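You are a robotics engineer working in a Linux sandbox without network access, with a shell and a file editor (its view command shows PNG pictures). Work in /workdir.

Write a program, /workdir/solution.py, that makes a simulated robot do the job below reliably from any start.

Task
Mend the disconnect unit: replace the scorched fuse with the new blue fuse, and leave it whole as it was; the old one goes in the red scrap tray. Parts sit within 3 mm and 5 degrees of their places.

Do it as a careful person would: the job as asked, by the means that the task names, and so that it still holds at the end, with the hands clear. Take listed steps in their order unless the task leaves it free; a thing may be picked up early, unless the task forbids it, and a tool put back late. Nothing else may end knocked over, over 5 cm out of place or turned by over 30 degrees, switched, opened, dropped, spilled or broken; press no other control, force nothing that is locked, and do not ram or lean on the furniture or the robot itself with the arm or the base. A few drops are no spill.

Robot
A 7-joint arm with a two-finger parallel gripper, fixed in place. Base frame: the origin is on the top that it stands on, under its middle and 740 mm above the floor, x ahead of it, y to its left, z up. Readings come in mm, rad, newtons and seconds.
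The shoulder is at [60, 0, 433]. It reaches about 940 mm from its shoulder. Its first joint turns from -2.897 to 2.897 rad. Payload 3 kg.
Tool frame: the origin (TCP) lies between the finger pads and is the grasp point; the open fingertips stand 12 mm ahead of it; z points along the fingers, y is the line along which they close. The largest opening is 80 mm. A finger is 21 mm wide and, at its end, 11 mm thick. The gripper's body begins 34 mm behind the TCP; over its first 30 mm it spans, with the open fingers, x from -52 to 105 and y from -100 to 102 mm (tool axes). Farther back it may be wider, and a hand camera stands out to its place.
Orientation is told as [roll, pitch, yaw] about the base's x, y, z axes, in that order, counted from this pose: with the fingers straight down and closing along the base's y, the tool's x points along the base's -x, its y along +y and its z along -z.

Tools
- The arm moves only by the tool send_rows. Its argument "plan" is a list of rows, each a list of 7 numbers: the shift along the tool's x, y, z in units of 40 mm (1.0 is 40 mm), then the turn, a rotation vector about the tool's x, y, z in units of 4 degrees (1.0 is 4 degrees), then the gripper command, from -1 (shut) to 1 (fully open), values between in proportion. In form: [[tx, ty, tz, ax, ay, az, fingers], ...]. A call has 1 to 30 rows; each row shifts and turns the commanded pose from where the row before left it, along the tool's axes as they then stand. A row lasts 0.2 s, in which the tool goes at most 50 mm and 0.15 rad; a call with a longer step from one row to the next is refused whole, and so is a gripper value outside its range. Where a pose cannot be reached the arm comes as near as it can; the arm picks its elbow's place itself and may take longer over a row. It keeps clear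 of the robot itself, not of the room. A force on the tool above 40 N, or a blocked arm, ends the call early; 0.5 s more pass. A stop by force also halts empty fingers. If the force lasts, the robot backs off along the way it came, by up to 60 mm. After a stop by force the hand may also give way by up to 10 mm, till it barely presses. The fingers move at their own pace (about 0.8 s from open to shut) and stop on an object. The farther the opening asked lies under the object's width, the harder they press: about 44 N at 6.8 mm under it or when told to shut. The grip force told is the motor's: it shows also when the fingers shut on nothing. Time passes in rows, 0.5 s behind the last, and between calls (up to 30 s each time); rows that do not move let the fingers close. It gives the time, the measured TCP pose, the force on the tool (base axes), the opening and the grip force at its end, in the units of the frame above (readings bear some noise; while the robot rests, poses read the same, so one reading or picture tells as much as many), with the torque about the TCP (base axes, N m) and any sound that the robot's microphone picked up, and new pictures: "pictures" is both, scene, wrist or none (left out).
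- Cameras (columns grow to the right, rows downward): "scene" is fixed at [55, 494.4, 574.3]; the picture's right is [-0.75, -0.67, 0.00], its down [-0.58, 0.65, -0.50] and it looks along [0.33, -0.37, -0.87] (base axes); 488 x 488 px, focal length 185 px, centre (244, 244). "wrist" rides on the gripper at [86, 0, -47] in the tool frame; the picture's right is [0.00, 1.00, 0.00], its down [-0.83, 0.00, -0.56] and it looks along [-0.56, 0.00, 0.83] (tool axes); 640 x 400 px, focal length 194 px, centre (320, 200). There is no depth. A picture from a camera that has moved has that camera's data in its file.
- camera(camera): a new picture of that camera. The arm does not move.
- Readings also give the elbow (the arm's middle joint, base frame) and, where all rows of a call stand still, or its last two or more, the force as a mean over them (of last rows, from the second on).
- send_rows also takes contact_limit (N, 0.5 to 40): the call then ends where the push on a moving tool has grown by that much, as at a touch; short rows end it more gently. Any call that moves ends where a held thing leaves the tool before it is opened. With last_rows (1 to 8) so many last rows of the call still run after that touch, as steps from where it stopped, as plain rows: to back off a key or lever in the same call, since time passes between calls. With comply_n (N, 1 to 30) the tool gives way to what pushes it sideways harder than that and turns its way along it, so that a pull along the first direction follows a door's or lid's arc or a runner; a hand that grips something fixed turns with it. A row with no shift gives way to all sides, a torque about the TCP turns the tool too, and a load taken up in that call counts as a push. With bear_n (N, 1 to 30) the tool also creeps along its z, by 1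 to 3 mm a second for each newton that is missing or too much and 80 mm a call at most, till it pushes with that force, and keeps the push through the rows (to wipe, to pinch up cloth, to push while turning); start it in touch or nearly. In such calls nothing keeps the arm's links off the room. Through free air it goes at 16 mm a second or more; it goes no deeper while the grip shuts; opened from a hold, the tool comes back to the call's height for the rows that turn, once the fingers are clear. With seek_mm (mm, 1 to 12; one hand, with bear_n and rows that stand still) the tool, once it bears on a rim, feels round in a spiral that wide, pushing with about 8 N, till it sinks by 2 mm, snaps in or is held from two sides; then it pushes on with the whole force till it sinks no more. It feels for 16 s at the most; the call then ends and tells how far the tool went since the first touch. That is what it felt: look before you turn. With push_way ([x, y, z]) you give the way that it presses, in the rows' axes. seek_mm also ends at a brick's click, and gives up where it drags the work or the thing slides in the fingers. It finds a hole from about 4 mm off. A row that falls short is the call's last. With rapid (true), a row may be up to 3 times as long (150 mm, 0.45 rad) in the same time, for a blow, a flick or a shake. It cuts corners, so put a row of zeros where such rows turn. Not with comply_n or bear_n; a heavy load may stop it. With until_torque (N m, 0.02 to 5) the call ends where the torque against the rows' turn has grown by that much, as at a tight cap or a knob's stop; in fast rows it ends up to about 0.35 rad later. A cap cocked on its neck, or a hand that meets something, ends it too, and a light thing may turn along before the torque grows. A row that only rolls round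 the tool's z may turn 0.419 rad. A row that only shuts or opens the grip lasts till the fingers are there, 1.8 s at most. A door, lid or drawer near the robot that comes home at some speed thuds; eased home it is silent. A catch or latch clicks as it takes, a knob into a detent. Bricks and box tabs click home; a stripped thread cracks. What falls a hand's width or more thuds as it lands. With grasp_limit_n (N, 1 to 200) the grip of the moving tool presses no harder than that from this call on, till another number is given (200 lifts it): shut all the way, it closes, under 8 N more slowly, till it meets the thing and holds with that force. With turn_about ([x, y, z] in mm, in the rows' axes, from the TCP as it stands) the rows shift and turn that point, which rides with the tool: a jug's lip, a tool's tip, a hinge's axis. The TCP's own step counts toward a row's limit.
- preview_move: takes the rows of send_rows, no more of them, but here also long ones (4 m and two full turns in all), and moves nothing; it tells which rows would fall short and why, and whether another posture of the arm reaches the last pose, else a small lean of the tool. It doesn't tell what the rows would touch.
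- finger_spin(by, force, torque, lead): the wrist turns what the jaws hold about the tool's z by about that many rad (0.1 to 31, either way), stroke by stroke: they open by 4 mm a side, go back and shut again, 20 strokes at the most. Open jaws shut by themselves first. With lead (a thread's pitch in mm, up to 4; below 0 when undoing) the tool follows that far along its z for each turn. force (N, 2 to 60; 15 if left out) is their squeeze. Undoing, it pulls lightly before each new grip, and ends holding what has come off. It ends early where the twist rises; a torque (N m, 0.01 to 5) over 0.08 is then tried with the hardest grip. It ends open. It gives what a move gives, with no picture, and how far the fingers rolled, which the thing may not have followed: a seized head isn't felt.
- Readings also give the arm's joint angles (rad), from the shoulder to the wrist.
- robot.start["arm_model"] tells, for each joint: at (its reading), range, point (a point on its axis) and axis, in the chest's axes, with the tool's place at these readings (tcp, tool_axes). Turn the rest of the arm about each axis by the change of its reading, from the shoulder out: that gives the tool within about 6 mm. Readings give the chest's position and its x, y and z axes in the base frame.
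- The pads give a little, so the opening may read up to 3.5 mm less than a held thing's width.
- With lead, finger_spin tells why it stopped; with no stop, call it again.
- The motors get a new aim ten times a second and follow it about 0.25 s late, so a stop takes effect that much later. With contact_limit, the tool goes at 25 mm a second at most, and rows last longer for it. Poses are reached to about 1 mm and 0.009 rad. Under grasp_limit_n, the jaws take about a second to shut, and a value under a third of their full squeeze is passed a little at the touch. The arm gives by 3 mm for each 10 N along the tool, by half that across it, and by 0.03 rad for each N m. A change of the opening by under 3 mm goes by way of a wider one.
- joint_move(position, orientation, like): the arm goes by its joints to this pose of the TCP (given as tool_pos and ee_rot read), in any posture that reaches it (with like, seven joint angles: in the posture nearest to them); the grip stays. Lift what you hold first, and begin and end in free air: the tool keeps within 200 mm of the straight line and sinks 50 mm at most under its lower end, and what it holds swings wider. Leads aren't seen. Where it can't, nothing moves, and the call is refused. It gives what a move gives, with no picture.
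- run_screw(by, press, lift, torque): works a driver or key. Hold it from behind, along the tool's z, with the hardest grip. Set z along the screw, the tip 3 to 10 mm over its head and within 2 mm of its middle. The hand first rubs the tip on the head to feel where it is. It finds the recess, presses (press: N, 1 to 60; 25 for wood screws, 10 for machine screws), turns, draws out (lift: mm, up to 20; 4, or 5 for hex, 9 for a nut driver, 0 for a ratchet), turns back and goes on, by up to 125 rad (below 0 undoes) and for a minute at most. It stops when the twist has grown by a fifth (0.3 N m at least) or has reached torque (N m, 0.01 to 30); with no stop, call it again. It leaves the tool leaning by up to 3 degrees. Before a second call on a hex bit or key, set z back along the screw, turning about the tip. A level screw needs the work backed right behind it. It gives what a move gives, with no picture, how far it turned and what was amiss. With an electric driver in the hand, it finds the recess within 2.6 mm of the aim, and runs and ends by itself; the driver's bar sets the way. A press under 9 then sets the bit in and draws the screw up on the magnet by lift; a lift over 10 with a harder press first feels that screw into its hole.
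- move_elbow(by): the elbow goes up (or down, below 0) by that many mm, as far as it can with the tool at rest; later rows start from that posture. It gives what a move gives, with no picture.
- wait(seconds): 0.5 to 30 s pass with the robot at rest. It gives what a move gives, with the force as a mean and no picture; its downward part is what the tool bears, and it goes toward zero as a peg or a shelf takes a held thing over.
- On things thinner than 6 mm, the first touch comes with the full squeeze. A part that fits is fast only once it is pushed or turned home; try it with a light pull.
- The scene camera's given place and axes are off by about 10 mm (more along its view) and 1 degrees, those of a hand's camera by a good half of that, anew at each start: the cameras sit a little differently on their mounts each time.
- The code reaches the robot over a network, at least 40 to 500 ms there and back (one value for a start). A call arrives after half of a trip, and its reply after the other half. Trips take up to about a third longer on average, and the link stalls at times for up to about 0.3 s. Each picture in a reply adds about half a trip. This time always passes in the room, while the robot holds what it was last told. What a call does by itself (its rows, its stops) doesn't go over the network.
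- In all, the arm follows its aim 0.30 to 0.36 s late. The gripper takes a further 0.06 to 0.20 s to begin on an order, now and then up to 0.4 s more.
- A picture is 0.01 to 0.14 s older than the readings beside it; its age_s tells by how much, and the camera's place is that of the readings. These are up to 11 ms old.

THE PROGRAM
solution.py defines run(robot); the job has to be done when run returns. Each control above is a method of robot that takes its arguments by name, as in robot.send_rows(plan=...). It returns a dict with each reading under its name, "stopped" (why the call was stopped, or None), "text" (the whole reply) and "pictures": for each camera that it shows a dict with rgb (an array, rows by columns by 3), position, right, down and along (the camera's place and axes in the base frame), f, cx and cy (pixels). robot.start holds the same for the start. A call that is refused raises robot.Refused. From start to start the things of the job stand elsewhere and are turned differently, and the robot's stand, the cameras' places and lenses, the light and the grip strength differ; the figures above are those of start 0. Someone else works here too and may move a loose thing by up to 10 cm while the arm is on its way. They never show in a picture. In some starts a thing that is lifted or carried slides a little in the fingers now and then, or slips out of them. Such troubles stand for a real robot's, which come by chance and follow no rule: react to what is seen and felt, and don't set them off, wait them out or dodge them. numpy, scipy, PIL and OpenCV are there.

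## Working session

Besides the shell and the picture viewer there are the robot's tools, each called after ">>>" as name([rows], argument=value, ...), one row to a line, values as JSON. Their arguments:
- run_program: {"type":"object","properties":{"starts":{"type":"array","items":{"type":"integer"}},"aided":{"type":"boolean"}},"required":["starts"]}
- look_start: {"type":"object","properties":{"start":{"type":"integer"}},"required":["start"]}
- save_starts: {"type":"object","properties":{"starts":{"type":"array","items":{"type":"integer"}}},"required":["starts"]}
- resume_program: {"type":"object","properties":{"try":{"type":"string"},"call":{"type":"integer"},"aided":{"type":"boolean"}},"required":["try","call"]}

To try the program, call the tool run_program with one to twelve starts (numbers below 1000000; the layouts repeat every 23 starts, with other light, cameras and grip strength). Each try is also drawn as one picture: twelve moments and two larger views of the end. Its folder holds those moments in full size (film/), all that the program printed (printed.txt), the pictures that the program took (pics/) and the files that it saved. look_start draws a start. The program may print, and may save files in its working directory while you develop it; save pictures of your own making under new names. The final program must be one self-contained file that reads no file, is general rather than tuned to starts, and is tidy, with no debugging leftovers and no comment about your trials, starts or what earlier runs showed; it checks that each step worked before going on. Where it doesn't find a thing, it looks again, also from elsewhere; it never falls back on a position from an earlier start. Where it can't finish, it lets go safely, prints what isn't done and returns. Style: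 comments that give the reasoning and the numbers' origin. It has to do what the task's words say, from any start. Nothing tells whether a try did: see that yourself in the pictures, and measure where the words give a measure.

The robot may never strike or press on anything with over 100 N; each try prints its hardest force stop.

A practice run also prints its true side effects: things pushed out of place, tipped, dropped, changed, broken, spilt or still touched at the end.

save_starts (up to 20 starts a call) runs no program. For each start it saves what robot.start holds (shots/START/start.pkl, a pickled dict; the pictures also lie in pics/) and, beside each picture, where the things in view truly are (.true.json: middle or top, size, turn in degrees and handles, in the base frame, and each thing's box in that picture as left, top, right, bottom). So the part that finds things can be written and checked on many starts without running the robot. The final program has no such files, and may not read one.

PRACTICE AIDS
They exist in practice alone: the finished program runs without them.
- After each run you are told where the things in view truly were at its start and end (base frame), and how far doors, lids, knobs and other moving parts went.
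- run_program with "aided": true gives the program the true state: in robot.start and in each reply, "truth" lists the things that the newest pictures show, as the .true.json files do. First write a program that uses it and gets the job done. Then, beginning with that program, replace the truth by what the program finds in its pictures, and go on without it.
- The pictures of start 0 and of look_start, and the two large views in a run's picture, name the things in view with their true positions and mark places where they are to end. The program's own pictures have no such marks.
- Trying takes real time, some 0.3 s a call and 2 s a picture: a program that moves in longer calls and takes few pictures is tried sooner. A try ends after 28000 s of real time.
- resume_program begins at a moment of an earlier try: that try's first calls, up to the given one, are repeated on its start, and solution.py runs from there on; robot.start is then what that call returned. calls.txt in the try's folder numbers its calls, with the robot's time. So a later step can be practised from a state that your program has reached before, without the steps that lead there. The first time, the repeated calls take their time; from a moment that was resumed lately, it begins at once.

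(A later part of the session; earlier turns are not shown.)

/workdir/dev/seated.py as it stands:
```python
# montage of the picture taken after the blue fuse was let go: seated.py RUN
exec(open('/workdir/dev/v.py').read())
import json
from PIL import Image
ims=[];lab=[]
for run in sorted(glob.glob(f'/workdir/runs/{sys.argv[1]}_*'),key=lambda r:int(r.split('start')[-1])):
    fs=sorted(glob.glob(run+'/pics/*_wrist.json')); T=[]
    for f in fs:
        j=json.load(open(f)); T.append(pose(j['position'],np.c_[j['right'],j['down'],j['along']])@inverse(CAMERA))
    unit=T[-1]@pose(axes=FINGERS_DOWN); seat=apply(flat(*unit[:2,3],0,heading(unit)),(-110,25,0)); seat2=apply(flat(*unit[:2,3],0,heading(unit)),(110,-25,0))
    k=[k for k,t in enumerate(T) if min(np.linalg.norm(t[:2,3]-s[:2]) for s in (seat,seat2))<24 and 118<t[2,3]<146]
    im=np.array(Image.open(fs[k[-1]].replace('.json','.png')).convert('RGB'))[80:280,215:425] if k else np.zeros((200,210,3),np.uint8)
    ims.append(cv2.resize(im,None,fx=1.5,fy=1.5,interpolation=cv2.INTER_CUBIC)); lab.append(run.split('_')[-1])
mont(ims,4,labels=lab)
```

View /workdir/my/a.png

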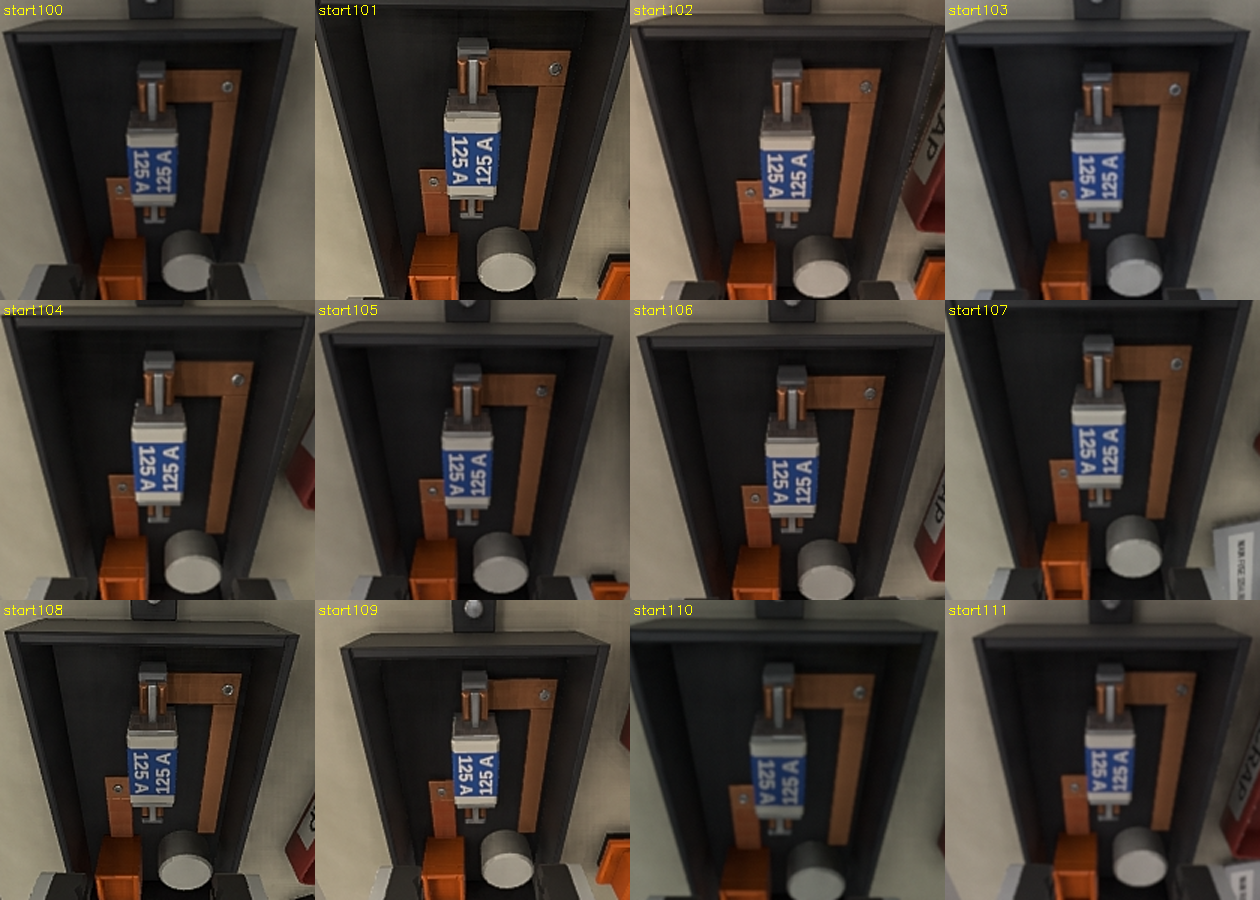

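>>> run_program(starts=[112,113,114,115,116,117,118,119,120,121,122,123])

```text
start 112: the program ran to its end; ended at 328 s after 121 calls; force stops 0; side effects: none; picture: runs/046_start112/film.png
truly, at the start (base frame, mm): blue fuse middle [196.0, 611.0, 15.0], turned -1.0 degrees; grey lid middle [330.0, 480.0, 61.0], turned 90.0 degrees; orange service plug middle [355.0, 550.0, 63.0], turned 90.0 degrees; red scrap tray top [188.0, 410.0, 4.0], turned 83.0 degrees
truly, at the end (base frame, mm): grey lid middle [330.0, 480.0, 61.0], turned 90.0 degrees; orange service plug middle [355.0, 550.0, 63.0], turned 90.0 degrees; scorched fuse middle [187.0, 410.0, 19.0], turned 83.0 degrees; red scrap tray top [188.0, 410.0, 4.0], turned 83.0 degrees; yellow fuse middle [380.0, 720.0, 15.0], turned 90.0 degrees; green fuse middle [220.0, 720.0, 15.0], turned 90.0 degrees; red scrap tray middle [188.0, 410.0, 18.0], turned 83.0 degrees; leaflet middle [-18.0, 449.0, 133.0], turned 93.0 degrees

start 113: the program ran to its end; ended at 348 s after 124 calls; force stops 0; side effects: none; picture: runs/046_start113/film.png
truly, at the start (base frame, mm): blue fuse middle [571.0, 33.0, 15.0], turned 76.0 degrees; grey lid middle [502.0, 106.0, 61.0], turned 45.0 degrees; orange service plug middle [569.0, 138.0, 63.0], turned 45.0 degrees; red scrap tray top [310.0, 107.0, 4.0], turned 43.0 degrees; red scrap tray middle [310.0, 107.0, 18.0], turned 43.0 degrees; yellow fuse middle [707.0, 240.0, 15.0], turned 45.0 degrees
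truly, at the end (base frame, mm): grey lid middle [502.0, 106.0, 61.0], turned 45.0 degrees; orange service plug middle [569.0, 138.0, 63.0], turned 45.0 degrees; scorched fuse middle [310.0, 106.0, 19.0], turned 43.0 degrees; red scrap tray top [310.0, 107.0, 4.0], turned 43.0 degrees; yellow fuse middle [707.0, 240.0, 15.0], turned 45.0 degrees; green fuse middle [594.0, 354.0, 15.0], turned 45.0 degrees; red scrap tray middle [310.0, 107.0, 18.0], turned 43.0 degrees; leaflet middle [286.0, 365.0, 133.0], turned 44.0 degrees

start 114: the program ran to its end; ended at 369 s after 132 calls; force stops 0; side effects: none; picture: runs/046_start114/film.png
truly, at the start (base frame, mm): blue fuse middle [383.0, 183.0, 15.0], turned -23.0 degrees; grey lid middle [361.0, 318.0, 61.0], turned 45.0 degrees; orange service plug middle [428.0, 350.0, 63.0], turned 45.0 degrees; red scrap tray top [245.0, 416.0, 4.0], turned 41.0 degrees
truly, at the end (base frame, mm): grey lid middle [361.0, 318.0, 61.0], turned 45.0 degrees; orange service plug middle [428.0, 350.0, 63.0], turned 45.0 degrees; scorched fuse middle [244.0, 415.0, 19.0], turned 41.0 degrees; red scrap tray top [245.0, 416.0, 4.0], turned 41.0 degrees; yellow fuse middle [566.0, 452.0, 15.0], turned 45.0 degrees; red scrap tray middle [245.0, 416.0, 18.0], turned 41.0 degrees; green fuse middle [453.0, 566.0, 15.0], turned 45.0 degrees; leaflet middle [180.0, 677.0, 133.0], turned 32.0 degrees

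start 115: the program ran to its end; ended at 322 s after 111 calls; force stops 0; side effects: none; picture: runs/046_start115/film.png
truly, at the start (base frame, mm): blue fuse middle [97.0, 572.0, 15.0], turned -117.0 degrees; grey lid middle [130.0, 380.0, 61.0], turned 90.0 degrees; orange service plug middle [155.0, 450.0, 63.0], turned 90.0 degrees; red scrap tray top [-4.0, 353.0, 4.0], turned 95.0 degrees; green fuse middle [20.0, 620.0, 15.0], turned 90.0 degrees; yellow fuse middle [180.0, 620.0, 15.0], turned 90.0 degrees; red scrap tray middle [-4.0, 353.0, 18.0], turned 95.0 degrees
truly, at the end (base frame, mm): grey lid middle [130.0, 380.0, 61.0], turned 90.0 degrees; orange service plug middle [155.0, 450.0, 63.0], turned 90.0 degrees; scorched fuse middle [-3.0, 352.0, 19.0], turned 95.0 degrees; red scrap tray top [-4.0, 353.0, 4.0], turned 95.0 degrees; yellow fuse middle [180.0, 620.0, 15.0], turned 90.0 degrees; red scrap tray middle [-4.0, 353.0, 18.0], turned 95.0 degrees; green fuse middle [20.0, 620.0, 15.0], turned 90.0 degrees

start 116: the program ran to its end; ended at 359 s after 130 calls; force stops 0; side effects: none; picture: runs/046_start116/film.png
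truly, at the start (base frame, mm): blue fuse middle [374.0, 443.0, 15.0], turned -98.0 degrees; grey lid middle [431.0, 247.0, 61.0], turned 45.0 degrees; orange service plug middle [499.0, 279.0, 63.0], turned 45.0 degrees; red scrap tray top [244.0, 239.0, 4.0], turned 46.0 degrees; leaflet middle [83.0, 431.0, 133.0], turned 40.0 degrees; red scrap tray middle [244.0, 239.0, 18.0], turned 46.0 degrees
truly, at the end (base frame, mm): grey lid middle [431.0, 247.0, 61.0], turned 45.0 degrees; orange service plug middle [499.0, 279.0, 63.0], turned 45.0 degrees; scorched fuse middle [244.0, 238.0, 19.0], turned -134.0 degrees; red scrap tray top [244.0, 239.0, 4.0], turned 46.0 degrees; yellow fuse middle [636.0, 382.0, 15.0], turned 45.0 degrees; green fuse middle [523.0, 495.0, 15.0], turned 45.0 degrees; red scrap tray middle [244.0, 239.0, 18.0], turned 46.0 degrees

start 117: the program ran to its end; ended at 431 s after 131 calls; force stops 0; side effects: none; picture: runs/046_start117/film.png
truly, at the start (base frame, mm): blue fuse middle [587.0, 445.0, 15.0], turned 47.0 degrees; grey lid middle [431.0, 247.0, 61.0], turned 45.0 degrees; orange service plug middle [499.0, 279.0, 63.0], turned 45.0 degrees; red scrap tray top [296.0, 340.0, 4.0], turned 25.0 degrees; red scrap tray middle [296.0, 340.0, 18.0], turned 25.0 degrees; leaflet middle [113.0, 448.0, 133.0], turned 44.0 degrees; green fuse middle [523.0, 495.0, 15.0], turned 45.0 degrees; yellow fuse middle [636.0, 382.0, 15.0], turned 45.0 degrees
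truly, at the end (base frame, mm): grey lid middle [431.0, 247.0, 61.0], turned 45.0 degrees; orange service plug middle [499.0, 279.0, 63.0], turned 45.0 degrees; scorched fuse middle [294.0, 338.0, 19.0], turned 25.0 degrees; red scrap tray top [296.0, 340.0, 4.0], turned 25.0 degrees; yellow fuse middle [636.0, 382.0, 15.0], turned 45.0 degrees; green fuse middle [523.0, 495.0, 15.0], turned 45.0 degrees; red scrap tray middle [296.0, 340.0, 18.0], turned 25.0 degrees; leaflet middle [113.0, 448.0, 133.0], turned 44.0 degrees
The lid slipped out of the fingers; trying again.

start 118: the program ran to its end; ended at 357 s after 131 calls; force stops 0; side effects: none; picture: runs/046_start118/film.png
truly, at the start (base frame, mm): blue fuse middle [195.0, 715.0, 15.0], turned -3.0 degrees; grey lid middle [230.0, 480.0, 61.0], turned 90.0 degrees; orange service plug middle [255.0, 550.0, 63.0], turned 90.0 degrees; red scrap tray top [83.0, 374.0, 4.0], turned 98.0 degrees; red scrap tray middle [83.0, 374.0, 18.0], turned 98.0 degrees; leaflet middle [-144.0, 497.0, 133.0], turned 103.0 degrees; green fuse middle [120.0, 720.0, 15.0], turned 90.0 degrees; yellow fuse middle [280.0, 720.0, 15.0], turned 90.0 degrees
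truly, at the end (base frame, mm): grey lid middle [230.0, 480.0, 61.0], turned 90.0 degrees; orange service plug middle [255.0, 550.0, 63.0], turned 90.0 degrees; scorched fuse middle [82.0, 374.0, 19.0], turned 98.0 degrees; yellow fuse middle [280.0, 720.0, 15.0], turned 90.0 degrees; green fuse middle [120.0, 720.0, 15.0], turned 90.0 degrees; red scrap tray middle [83.0, 374.0, 18.0], turned 98.0 degrees; leaflet middle [-144.0, 497.0, 133.0], turned 103.0 degrees

start 119: the program ran to its end; ended at 342 s after 117 calls; force stops 0; side effects: none; picture: runs/046_start119/film.png
truly, at the start (base frame, mm): blue fuse middle [399.0, 274.0, 15.0], turned -13.0 degrees; grey lid middle [467.0, 71.0, 61.0], turned 45.0 degrees; orange service plug middle [534.0, 102.0, 63.0], turned 45.0 degrees; red scrap tray top [301.0, 171.0, 4.0], turned 43.0 degrees; leaflet middle [293.0, 424.0, 133.0], turned 47.0 degrees; red scrap tray middle [301.0, 171.0, 18.0], turned 43.0 degrees; green fuse middle [559.0, 318.0, 15.0], turned 45.0 degrees
truly, at the end (base frame, mm): grey lid middle [467.0, 71.0, 61.0], turned 45.0 degrees; orange service plug middle [534.0, 102.0, 63.0], turned 45.0 degrees; scorched fuse middle [301.0, 170.0, 19.0], turned 43.0 degrees; red scrap tray top [301.0, 171.0, 4.0], turned 43.0 degrees; yellow fuse middle [672.0, 205.0, 15.0], turned 45.0 degrees; green fuse middle [559.0, 318.0, 15.0], turned 45.0 degrees; red scrap tray middle [301.0, 171.0, 18.0], turned 43.0 degrees; leaflet middle [293.0, 424.0, 133.0], turned 47.0 degrees

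start 120: the program ran to its end; ended at 348 s after 128 calls; force stops 0; side effects: none; picture: runs/046_start120/film.png
truly, at the start (base frame, mm): blue fuse middle [329.0, 545.0, 15.0], turned -66.0 degrees; grey lid middle [361.0, 318.0, 61.0], turned 45.0 degrees; orange service plug middle [428.0, 350.0, 63.0], turned 45.0 degrees; red scrap tray top [240.0, 431.0, 4.0], turned 39.0 degrees; yellow fuse middle [566.0, 452.0, 15.0], turned 45.0 degrees; red scrap tray middle [240.0, 431.0, 18.0], turned 39.0 degrees
truly, at the end (base frame, mm): grey lid middle [361.0, 318.0, 61.0], turned 45.0 degrees; orange service plug middle [428.0, 350.0, 63.0], turned 45.0 degrees; scorched fuse middle [242.0, 433.0, 19.0], turned 39.0 degrees; red scrap tray top [240.0, 431.0, 4.0], turned 39.0 degrees; yellow fuse middle [566.0, 452.0, 15.0], turned 45.0 degrees; red scrap tray middle [240.0, 431.0, 18.0], turned 39.0 degrees; green fuse middle [453.0, 566.0, 15.0], turned 45.0 degrees; leaflet middle [118.0, 614.0, 133.0], turned 34.0 degrees

start 121: the program ran to its end; ended at 399 s after 141 calls; force stops 0; side effects: none; picture: runs/046_start121/film.png
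truly, at the start (base frame, mm): blue fuse middle [372.0, 359.0, 15.0], turned -41.0 degrees; grey lid middle [431.0, 177.0, 61.0], turned 45.0 degrees; orange service plug middle [499.0, 208.0, 63.0], turned 45.0 degrees; red scrap tray top [229.0, 182.0, 4.0], turned 33.0 degrees
truly, at the end (base frame, mm): grey lid middle [431.0, 177.0, 61.0], turned 45.0 degrees; orange service plug middle [499.0, 208.0, 63.0], turned 45.0 degrees; scorched fuse middle [248.0, 194.0, 19.0], turned -148.0 degrees; red scrap tray top [229.0, 182.0, 4.0], turned 33.0 degrees; yellow fuse middle [636.0, 311.0, 15.0], turned 45.0 degrees; green fuse middle [523.0, 424.0, 15.0], turned 45.0 degrees; red scrap tray middle [229.0, 182.0, 18.0], turned 33.0 degrees

start 122: the program ran to its end; ended at 570 s after 193 calls; force stops 0; side effects: none; picture: runs/046_start122/film.png
truly, at the start (base frame, mm): blue fuse middle [399.0, 371.0, 15.0], turned -23.0 degrees; grey lid middle [467.0, 212.0, 61.0], turned 45.0 degrees; orange service plug middle [534.0, 244.0, 63.0], turned 45.0 degrees; red scrap tray top [270.0, 241.0, 4.0], turned 42.0 degrees; leaflet middle [238.0, 538.0, 133.0], turned 30.0 degrees; red scrap tray middle [270.0, 241.0, 18.0], turned 42.0 degrees
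truly, at the end (base frame, mm): grey lid middle [467.0, 212.0, 61.0], turned 45.0 degrees; orange service plug middle [534.0, 244.0, 63.0], turned 45.0 degrees; scorched fuse middle [269.0, 242.0, 19.0], turned -139.0 degrees; red scrap tray top [270.0, 241.0, 4.0], turned 42.0 degrees; yellow fuse middle [672.0, 346.0, 15.0], turned 45.0 degrees; green fuse middle [559.0, 460.0, 15.0], turned 45.0 degrees; red scrap tray middle [270.0, 241.0, 18.0], turned 42.0 degrees; leaflet middle [238.0, 538.0, 133.0], turned 30.0 degrees
The scorched fuse slipped out of the fingers; trying again.
The blue fuse slipped out of the fingers; trying again.

start 123: the program ran to its end; ended at 371 s after 136 calls; force stops 0; side effects: none; picture: runs/046_start123/film.png
truly, at the start (base frame, mm): blue fuse middle [481.0, 389.0, 15.0], turned -53.0 degrees; grey lid middle [502.0, 177.0, 61.0], turned 45.0 degrees; orange service plug middle [569.0, 209.0, 63.0], turned 45.0 degrees; red scrap tray top [332.0, 297.0, 4.0], turned 34.0 degrees; leaflet middle [304.0, 562.0, 133.0], turned 37.0 degrees; red scrap tray middle [332.0, 297.0, 18.0], turned 34.0 degrees; green fuse middle [594.0, 424.0, 15.0], turned 45.0 degrees
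truly, at the end (base frame, mm): grey lid middle [502.0, 177.0, 61.0], turned 45.0 degrees; orange service plug middle [569.0, 209.0, 63.0], turned 45.0 degrees; scorched fuse middle [331.0, 296.0, 19.0], turned 34.0 degrees; red scrap tray top [332.0, 297.0, 4.0], turned 34.0 degrees; yellow fuse middle [707.0, 311.0, 15.0], turned 45.0 degrees; green fuse middle [594.0, 424.0, 15.0], turned 45.0 degrees; red scrap tray middle [332.0, 297.0, 18.0], turned 34.0 degrees
```

```bash
cd /workdir; python3 dev/seated.py 046
```

```text
(no output)
```

View /workdir/my/a.png

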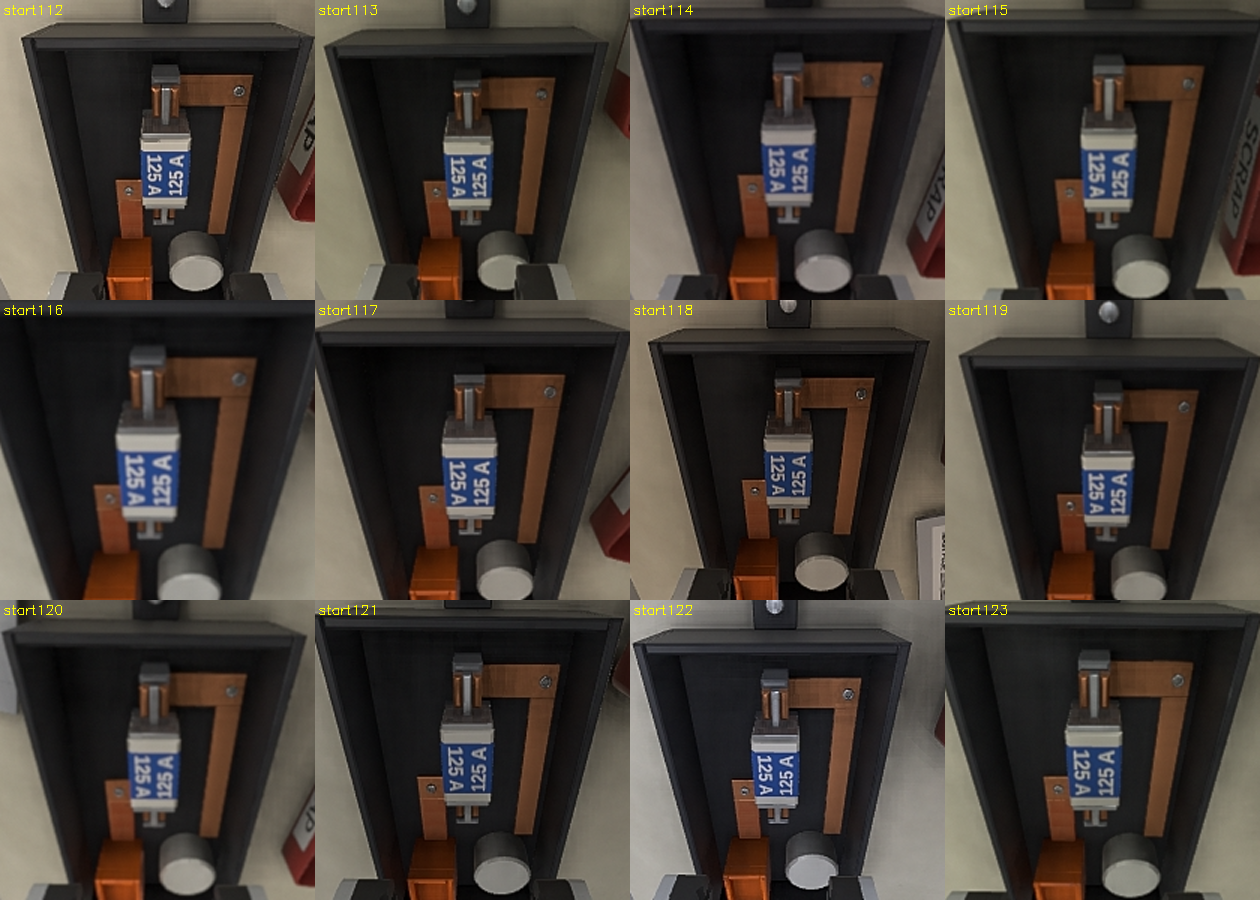

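>>> run_program(starts=[1307,25841,48213,70999,133337,250112,388451,502020,617283,731009,864210,999331])

```text
start 1307: the program ran to its end; ended at 329 s after 117 calls; force stops 0; side effects: none; picture: runs/047_start1307/film.png
truly, at the start (base frame, mm): blue fuse middle [620.0, 471.0, 15.0], turned -169.0 degrees; grey lid middle [396.0, 212.0, 61.0], turned 45.0 degrees; orange service plug middle [463.0, 244.0, 63.0], turned 45.0 degrees; red scrap tray top [270.0, 294.0, 4.0], turned 42.0 degrees; yellow fuse middle [601.0, 346.0, 15.0], turned 45.0 degrees; green fuse middle [488.0, 460.0, 15.0], turned 45.0 degrees; red scrap tray middle [270.0, 294.0, 18.0], turned 42.0 degrees; leaflet middle [183.0, 527.0, 133.0], turned 47.0 degrees
truly, at the end (base frame, mm): grey lid middle [396.0, 212.0, 61.0], turned 45.0 degrees; orange service plug middle [463.0, 244.0, 63.0], turned 45.0 degrees; scorched fuse middle [270.0, 293.0, 19.0], turned 42.0 degrees; red scrap tray top [270.0, 294.0, 4.0], turned 42.0 degrees; yellow fuse middle [601.0, 346.0, 15.0], turned 45.0 degrees; red scrap tray middle [270.0, 294.0, 18.0], turned 42.0 degrees; green fuse middle [488.0, 460.0, 15.0], turned 45.0 degrees; leaflet middle [183.0, 527.0, 133.0], turned 47.0 degrees

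start 25841: the program ran to its end; ended at 473 s after 155 calls; force stops 0; side effects: none; picture: runs/047_start25841/film.png
truly, at the start (base frame, mm): blue fuse middle [448.0, 408.0, 15.0], turned -97.0 degrees; grey lid middle [431.0, 247.0, 61.0], turned 45.0 degrees; orange service plug middle [499.0, 279.0, 63.0], turned 45.0 degrees; red scrap tray top [274.0, 298.0, 4.0], turned 36.0 degrees; red scrap tray middle [274.0, 298.0, 18.0], turned 36.0 degrees; yellow fuse middle [636.0, 382.0, 15.0], turned 45.0 degrees
truly, at the end (base frame, mm): grey lid middle [431.0, 247.0, 61.0], turned 45.0 degrees; orange service plug middle [499.0, 279.0, 63.0], turned 45.0 degrees; scorched fuse middle [273.0, 297.0, 19.0], turned 36.0 degrees; red scrap tray top [274.0, 298.0, 4.0], turned 36.0 degrees; yellow fuse middle [636.0, 382.0, 15.0], turned 45.0 degrees; green fuse middle [523.0, 495.0, 15.0], turned 45.0 degrees; red scrap tray middle [274.0, 298.0, 18.0], turned 36.0 degrees; leaflet middle [247.0, 600.0, 133.0], turned 57.0 degrees
The service plug slipped out of the fingers; trying again.

start 48213: the program ran to its end; ended at 598 s after 185 calls; force stops 0; side effects: none; picture: runs/047_start48213/film.png
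truly, at the start (base frame, mm): blue fuse middle [329.0, 545.0, 15.0], turned -66.0 degrees; grey lid middle [361.0, 318.0, 61.0], turned 45.0 degrees; orange service plug middle [428.0, 350.0, 63.0], turned 45.0 degrees; red scrap tray top [240.0, 432.0, 4.0], turned 39.0 degrees; yellow fuse middle [566.0, 453.0, 15.0], turned 45.0 degrees; red scrap tray middle [240.0, 432.0, 18.0], turned 39.0 degrees; green fuse middle [453.0, 566.0, 15.0], turned 45.0 degrees; leaflet middle [117.0, 614.0, 133.0], turned 34.0 degrees
truly, at the end (base frame, mm): grey lid middle [361.0, 318.0, 61.0], turned 45.0 degrees; orange service plug middle [428.0, 350.0, 63.0], turned 45.0 degrees; scorched fuse middle [239.0, 432.0, 19.0], turned 39.0 degrees; red scrap tray top [240.0, 432.0, 4.0], turned 39.0 degrees; yellow fuse middle [566.0, 453.0, 15.0], turned 45.0 degrees; red scrap tray middle [240.0, 432.0, 18.0], turned 39.0 degrees; green fuse middle [453.0, 566.0, 15.0], turned 45.0 degrees; leaflet middle [117.0, 614.0, 133.0], turned 34.0 degrees
The blue fuse slipped out of the fingers; trying again.

start 70999: the program ran to its end; ended at 320 s after 109 calls; force stops 0; side effects: none; picture: runs/047_start70999/film.png
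truly, at the start (base frame, mm): blue fuse middle [571.0, 33.0, 15.0], turned 76.0 degrees; grey lid middle [502.0, 106.0, 61.0], turned 45.0 degrees; orange service plug middle [569.0, 138.0, 63.0], turned 45.0 degrees; red scrap tray top [310.0, 107.0, 4.0], turned 43.0 degrees; red scrap tray middle [310.0, 107.0, 18.0], turned 43.0 degrees; leaflet middle [286.0, 365.0, 133.0], turned 44.0 degrees; yellow fuse middle [707.0, 240.0, 15.0], turned 45.0 degrees; green fuse middle [594.0, 353.0, 15.0], turned 45.0 degrees
truly, at the end (base frame, mm): grey lid middle [502.0, 106.0, 61.0], turned 45.0 degrees; orange service plug middle [569.0, 138.0, 63.0], turned 45.0 degrees; scorched fuse middle [310.0, 106.0, 19.0], turned 43.0 degrees; red scrap tray top [310.0, 107.0, 4.0], turned 43.0 degrees; yellow fuse middle [707.0, 240.0, 15.0], turned 45.0 degrees; green fuse middle [594.0, 353.0, 15.0], turned 45.0 degrees; red scrap tray middle [310.0, 107.0, 18.0], turned 43.0 degrees; leaflet middle [286.0, 365.0, 133.0], turned 44.0 degrees

start 133337: the program ran to its end; ended at 372 s after 135 calls; force stops 0; side effects: none; picture: runs/047_start133337/film.png
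truly, at the start (base frame, mm): blue fuse middle [372.0, 359.0, 15.0], turned -41.0 degrees; grey lid middle [431.0, 177.0, 61.0], turned 45.0 degrees; orange service plug middle [499.0, 208.0, 63.0], turned 45.0 degrees; red scrap tray top [229.0, 182.0, 4.0], turned 33.0 degrees; green fuse middle [523.0, 424.0, 15.0], turned 45.0 degrees; red scrap tray middle [229.0, 182.0, 18.0], turned 33.0 degrees; yellow fuse middle [636.0, 311.0, 15.0], turned 45.0 degrees; leaflet middle [107.0, 479.0, 133.0], turned 46.0 degrees
truly, at the end (base frame, mm): grey lid middle [431.0, 177.0, 61.0], turned 45.0 degrees; orange service plug middle [499.0, 208.0, 63.0], turned 45.0 degrees; scorched fuse middle [249.0, 196.0, 19.0], turned -147.0 degrees; red scrap tray top [229.0, 182.0, 4.0], turned 33.0 degrees; yellow fuse middle [636.0, 311.0, 15.0], turned 45.0 degrees; green fuse middle [523.0, 424.0, 15.0], turned 45.0 degrees; red scrap tray middle [229.0, 182.0, 18.0], turned 33.0 degrees

start 250112: the program ran to its end; ended at 349 s after 112 calls; force stops 0; side effects: none; picture: runs/047_start250112/film.png
truly, at the start (base frame, mm): blue fuse middle [261.0, 636.0, 15.0], turned -167.0 degrees; grey lid middle [180.0, 480.0, 61.0], turned 90.0 degrees; orange service plug middle [205.0, 550.0, 63.0], turned 90.0 degrees; red scrap tray top [41.0, 416.0, 4.0], turned 84.0 degrees; red scrap tray middle [41.0, 416.0, 18.0], turned 84.0 degrees; yellow fuse middle [230.0, 720.0, 15.0], turned 90.0 degrees; leaflet middle [-157.0, 438.0, 133.0], turned 92.0 degrees; green fuse middle [70.0, 720.0, 15.0], turned 90.0 degrees
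truly, at the end (base frame, mm): grey lid middle [180.0, 480.0, 61.0], turned 90.0 degrees; orange service plug middle [205.0, 550.0, 63.0], turned 90.0 degrees; scorched fuse middle [41.0, 414.0, 19.0], turned 84.0 degrees; red scrap tray top [41.0, 416.0, 4.0], turned 84.0 degrees; yellow fuse middle [230.0, 720.0, 15.0], turned 90.0 degrees; green fuse middle [70.0, 720.0, 15.0], turned 90.0 degrees; red scrap tray middle [41.0, 416.0, 18.0], turned 84.0 degrees; leaflet middle [-157.0, 438.0, 133.0], turned 92.0 degrees

start 388451: the program ran to its end; ended at 381 s after 125 calls; force stops 0; side effects: none; picture: runs/047_start388451/film.png
truly, at the start (base frame, mm): blue fuse middle [399.0, 274.0, 15.0], turned -13.0 degrees; grey lid middle [467.0, 71.0, 61.0], turned 45.0 degrees; orange service plug middle [534.0, 102.0, 63.0], turned 45.0 degrees; red scrap tray top [301.0, 171.0, 4.0], turned 43.0 degrees
truly, at the end (base frame, mm): grey lid middle [467.0, 71.0, 61.0], turned 45.0 degrees; orange service plug middle [534.0, 102.0, 63.0], turned 45.0 degrees; scorched fuse middle [300.0, 170.0, 19.0], turned 42.0 degrees; red scrap tray top [301.0, 171.0, 4.0], turned 43.0 degrees; yellow fuse middle [672.0, 205.0, 15.0], turned 45.0 degrees; green fuse middle [559.0, 318.0, 15.0], turned 45.0 degrees; red scrap tray middle [301.0, 171.0, 18.0], turned 43.0 degrees; leaflet middle [293.0, 424.0, 133.0], turned 47.0 degrees

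start 502020: the program ran to its end; ended at 378 s after 141 calls; force stops 0; side effects: none; picture: runs/047_start502020/film.png
truly, at the start (base frame, mm): blue fuse middle [383.0, 183.0, 15.0], turned -23.0 degrees; grey lid middle [361.0, 318.0, 61.0], turned 45.0 degrees; orange service plug middle [428.0, 350.0, 63.0], turned 45.0 degrees; red scrap tray top [245.0, 416.0, 4.0], turned 41.0 degrees; yellow fuse middle [566.0, 452.0, 15.0], turned 45.0 degrees; red scrap tray middle [245.0, 416.0, 18.0], turned 41.0 degrees; green fuse middle [453.0, 566.0, 15.0], turned 45.0 degrees
truly, at the end (base frame, mm): grey lid middle [361.0, 318.0, 61.0], turned 45.0 degrees; orange service plug middle [428.0, 350.0, 63.0], turned 45.0 degrees; scorched fuse middle [245.0, 417.0, 19.0], turned 42.0 degrees; red scrap tray top [245.0, 416.0, 4.0], turned 41.0 degrees; yellow fuse middle [566.0, 452.0, 15.0], turned 45.0 degrees; red scrap tray middle [245.0, 416.0, 18.0], turned 41.0 degrees; green fuse middle [453.0, 566.0, 15.0], turned 45.0 degrees; leaflet middle [180.0, 677.0, 133.0], turned 32.0 degrees

start 617283: the program ran to its end; ended at 336 s after 114 calls; force stops 0; side effects: none; picture: runs/047_start617283/film.png
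truly, at the start (base frame, mm): blue fuse middle [334.0, 585.0, 15.0], turned 73.0 degrees; grey lid middle [230.0, 480.0, 61.0], turned 90.0 degrees; orange service plug middle [255.0, 550.0, 63.0], turned 90.0 degrees; red scrap tray top [61.0, 430.0, 4.0], turned 87.0 degrees
truly, at the end (base frame, mm): grey lid middle [230.0, 480.0, 61.0], turned 90.0 degrees; orange service plug middle [255.0, 550.0, 63.0], turned 90.0 degrees; scorched fuse middle [50.0, 430.0, 19.0], turned 85.0 degrees; red scrap tray top [61.0, 430.0, 4.0], turned 87.0 degrees; yellow fuse middle [280.0, 720.0, 15.0], turned 90.0 degrees; green fuse middle [120.0, 720.0, 15.0], turned 90.0 degrees; red scrap tray middle [61.0, 430.0, 18.0], turned 87.0 degrees; leaflet middle [-118.0, 591.0, 133.0], turned 92.0 degrees

start 731009: the program ran to its end; ended at 324 s after 111 calls; force stops 0; side effects: none; picture: runs/047_start731009/film.png
truly, at the start (base frame, mm): blue fuse middle [97.0, 572.0, 15.0], turned -117.0 degrees; grey lid middle [130.0, 380.0, 61.0], turned 90.0 degrees; orange service plug middle [155.0, 450.0, 63.0], turned 90.0 degrees; red scrap tray top [-4.0, 353.0, 4.0], turned 95.0 degrees; green fuse middle [20.0, 620.0, 15.0], turned 90.0 degrees; red scrap tray middle [-4.0, 353.0, 18.0], turned 95.0 degrees; leaflet middle [-284.0, 294.0, 133.0], turned 73.0 degrees; yellow fuse middle [180.0, 620.0, 15.0], turned 90.0 degrees
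truly, at the end (base frame, mm): grey lid middle [130.0, 380.0, 61.0], turned 90.0 degrees; orange service plug middle [155.0, 450.0, 63.0], turned 90.0 degrees; scorched fuse middle [-4.0, 355.0, 19.0], turned 95.0 degrees; red scrap tray top [-4.0, 353.0, 4.0], turned 95.0 degrees; yellow fuse middle [180.0, 620.0, 15.0], turned 90.0 degrees; red scrap tray middle [-4.0, 353.0, 18.0], turned 95.0 degrees; green fuse middle [20.0, 620.0, 15.0], turned 90.0 degrees

start 864210: the program ran to its end; ended at 339 s after 131 calls; force stops 0; side effects: none; picture: runs/047_start864210/film.png
truly, at the start (base frame, mm): blue fuse middle [481.0, 389.0, 15.0], turned -53.0 degrees; grey lid middle [502.0, 177.0, 61.0], turned 45.0 degrees; orange service plug middle [569.0, 208.0, 63.0], turned 45.0 degrees; red scrap tray top [332.0, 297.0, 4.0], turned 34.0 degrees; red scrap tray middle [332.0, 297.0, 18.0], turned 34.0 degrees; leaflet middle [304.0, 562.0, 133.0], turned 37.0 degrees; green fuse middle [594.0, 424.0, 15.0], turned 45.0 degrees
truly, at the end (base frame, mm): grey lid middle [502.0, 177.0, 61.0], turned 45.0 degrees; orange service plug middle [569.0, 208.0, 63.0], turned 45.0 degrees; scorched fuse middle [330.0, 296.0, 19.0], turned 34.0 degrees; red scrap tray top [332.0, 297.0, 4.0], turned 34.0 degrees; yellow fuse middle [707.0, 311.0, 15.0], turned 45.0 degrees; green fuse middle [594.0, 424.0, 15.0], turned 45.0 degrees; red scrap tray middle [332.0, 297.0, 18.0], turned 34.0 degrees

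start 999331: the program ran to its end; ended at 331 s after 117 calls; force stops 0; side effects: none; picture: runs/047_start999331/film.png
truly, at the start (base frame, mm): blue fuse middle [399.0, 274.0, 15.0], turned -13.0 degrees; grey lid middle [467.0, 71.0, 61.0], turned 45.0 degrees; orange service plug middle [534.0, 102.0, 63.0], turned 45.0 degrees; red scrap tray top [301.0, 171.0, 4.0], turned 43.0 degrees; red scrap tray middle [301.0, 171.0, 18.0], turned 43.0 degrees
truly, at the end (base frame, mm): grey lid middle [467.0, 71.0, 61.0], turned 45.0 degrees; orange service plug middle [534.0, 102.0, 63.0], turned 45.0 degrees; scorched fuse middle [301.0, 170.0, 19.0], turned 43.0 degrees; red scrap tray top [301.0, 171.0, 4.0], turned 43.0 degrees; yellow fuse middle [672.0, 205.0, 15.0], turned 45.0 degrees; green fuse middle [559.0, 318.0, 15.0], turned 45.0 degrees; red scrap tray middle [301.0, 171.0, 18.0], turned 43.0 degrees; leaflet middle [293.0, 424.0, 133.0], turned 47.0 degrees
```

```bash
cd /workdir; python3 dev/seated.py 047; md5sum solution.py runs/04[567]_*/solution.py | cut -d' ' -f1 | sort | uniq -c; grep -c "" /dev/null; cat runs/04[567]_*/printed.txt | sort | uniq -c; grep -l slipped runs/04[567]_*/printed.txt | wc -l; grep -nE "truth|pickle|open\(|imwrite|print\(" solution.py
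```

```text
     37 398ab9bf2e00054cb22dce5e605b6eea
0
      3 The blue fuse slipped out of the fingers; trying again.
      3 The lid slipped out of the fingers; trying again.
      1 The scorched fuse slipped out of the fingers; trying again.
      2 The service plug slipped out of the fingers; trying again.
8
1520:                print(f"{str(trouble).capitalize()}; trying again.")
1563:        print(f"Stopped: {trouble}.  Not done: {'; '.join(step[0] for step in steps)}.")
```

View /workdir/my/a.png

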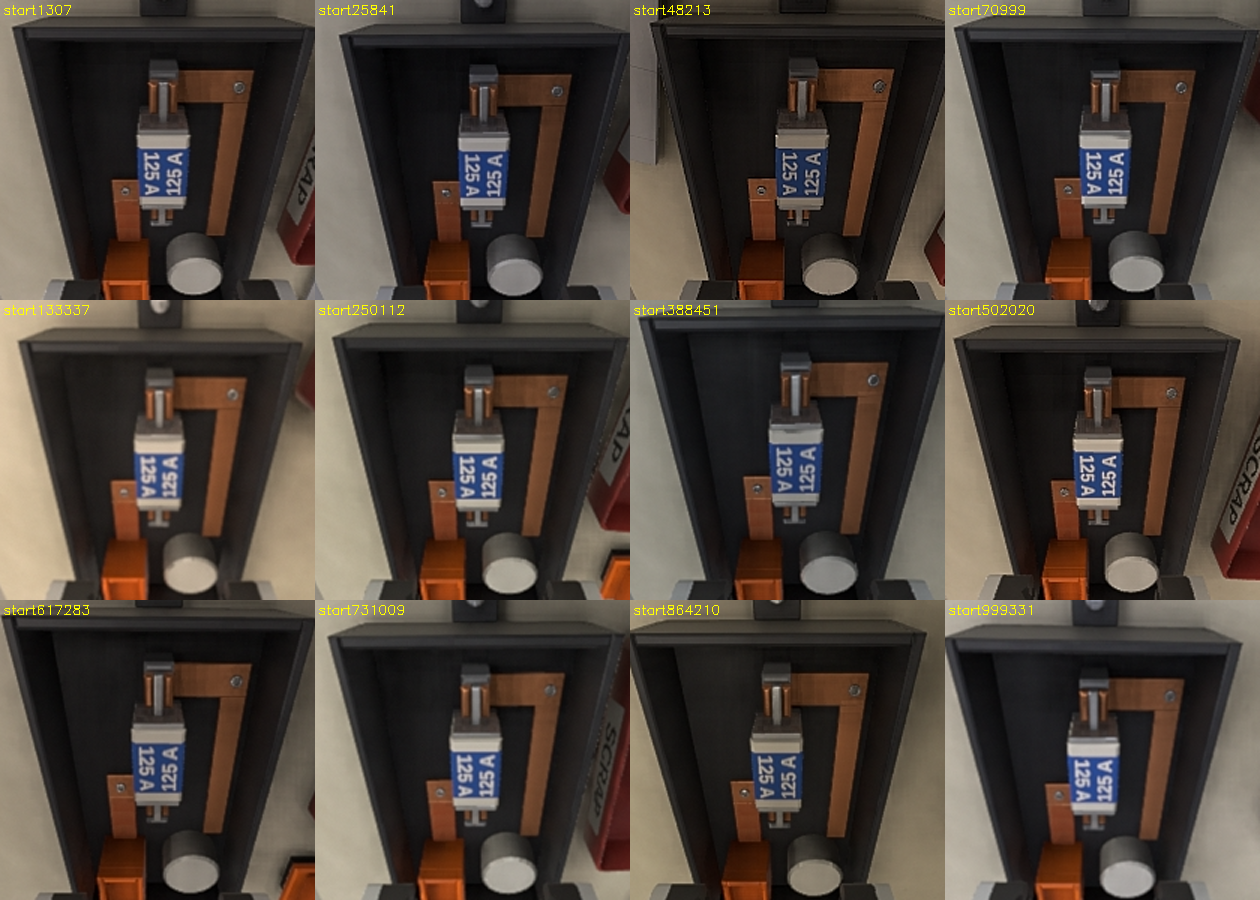

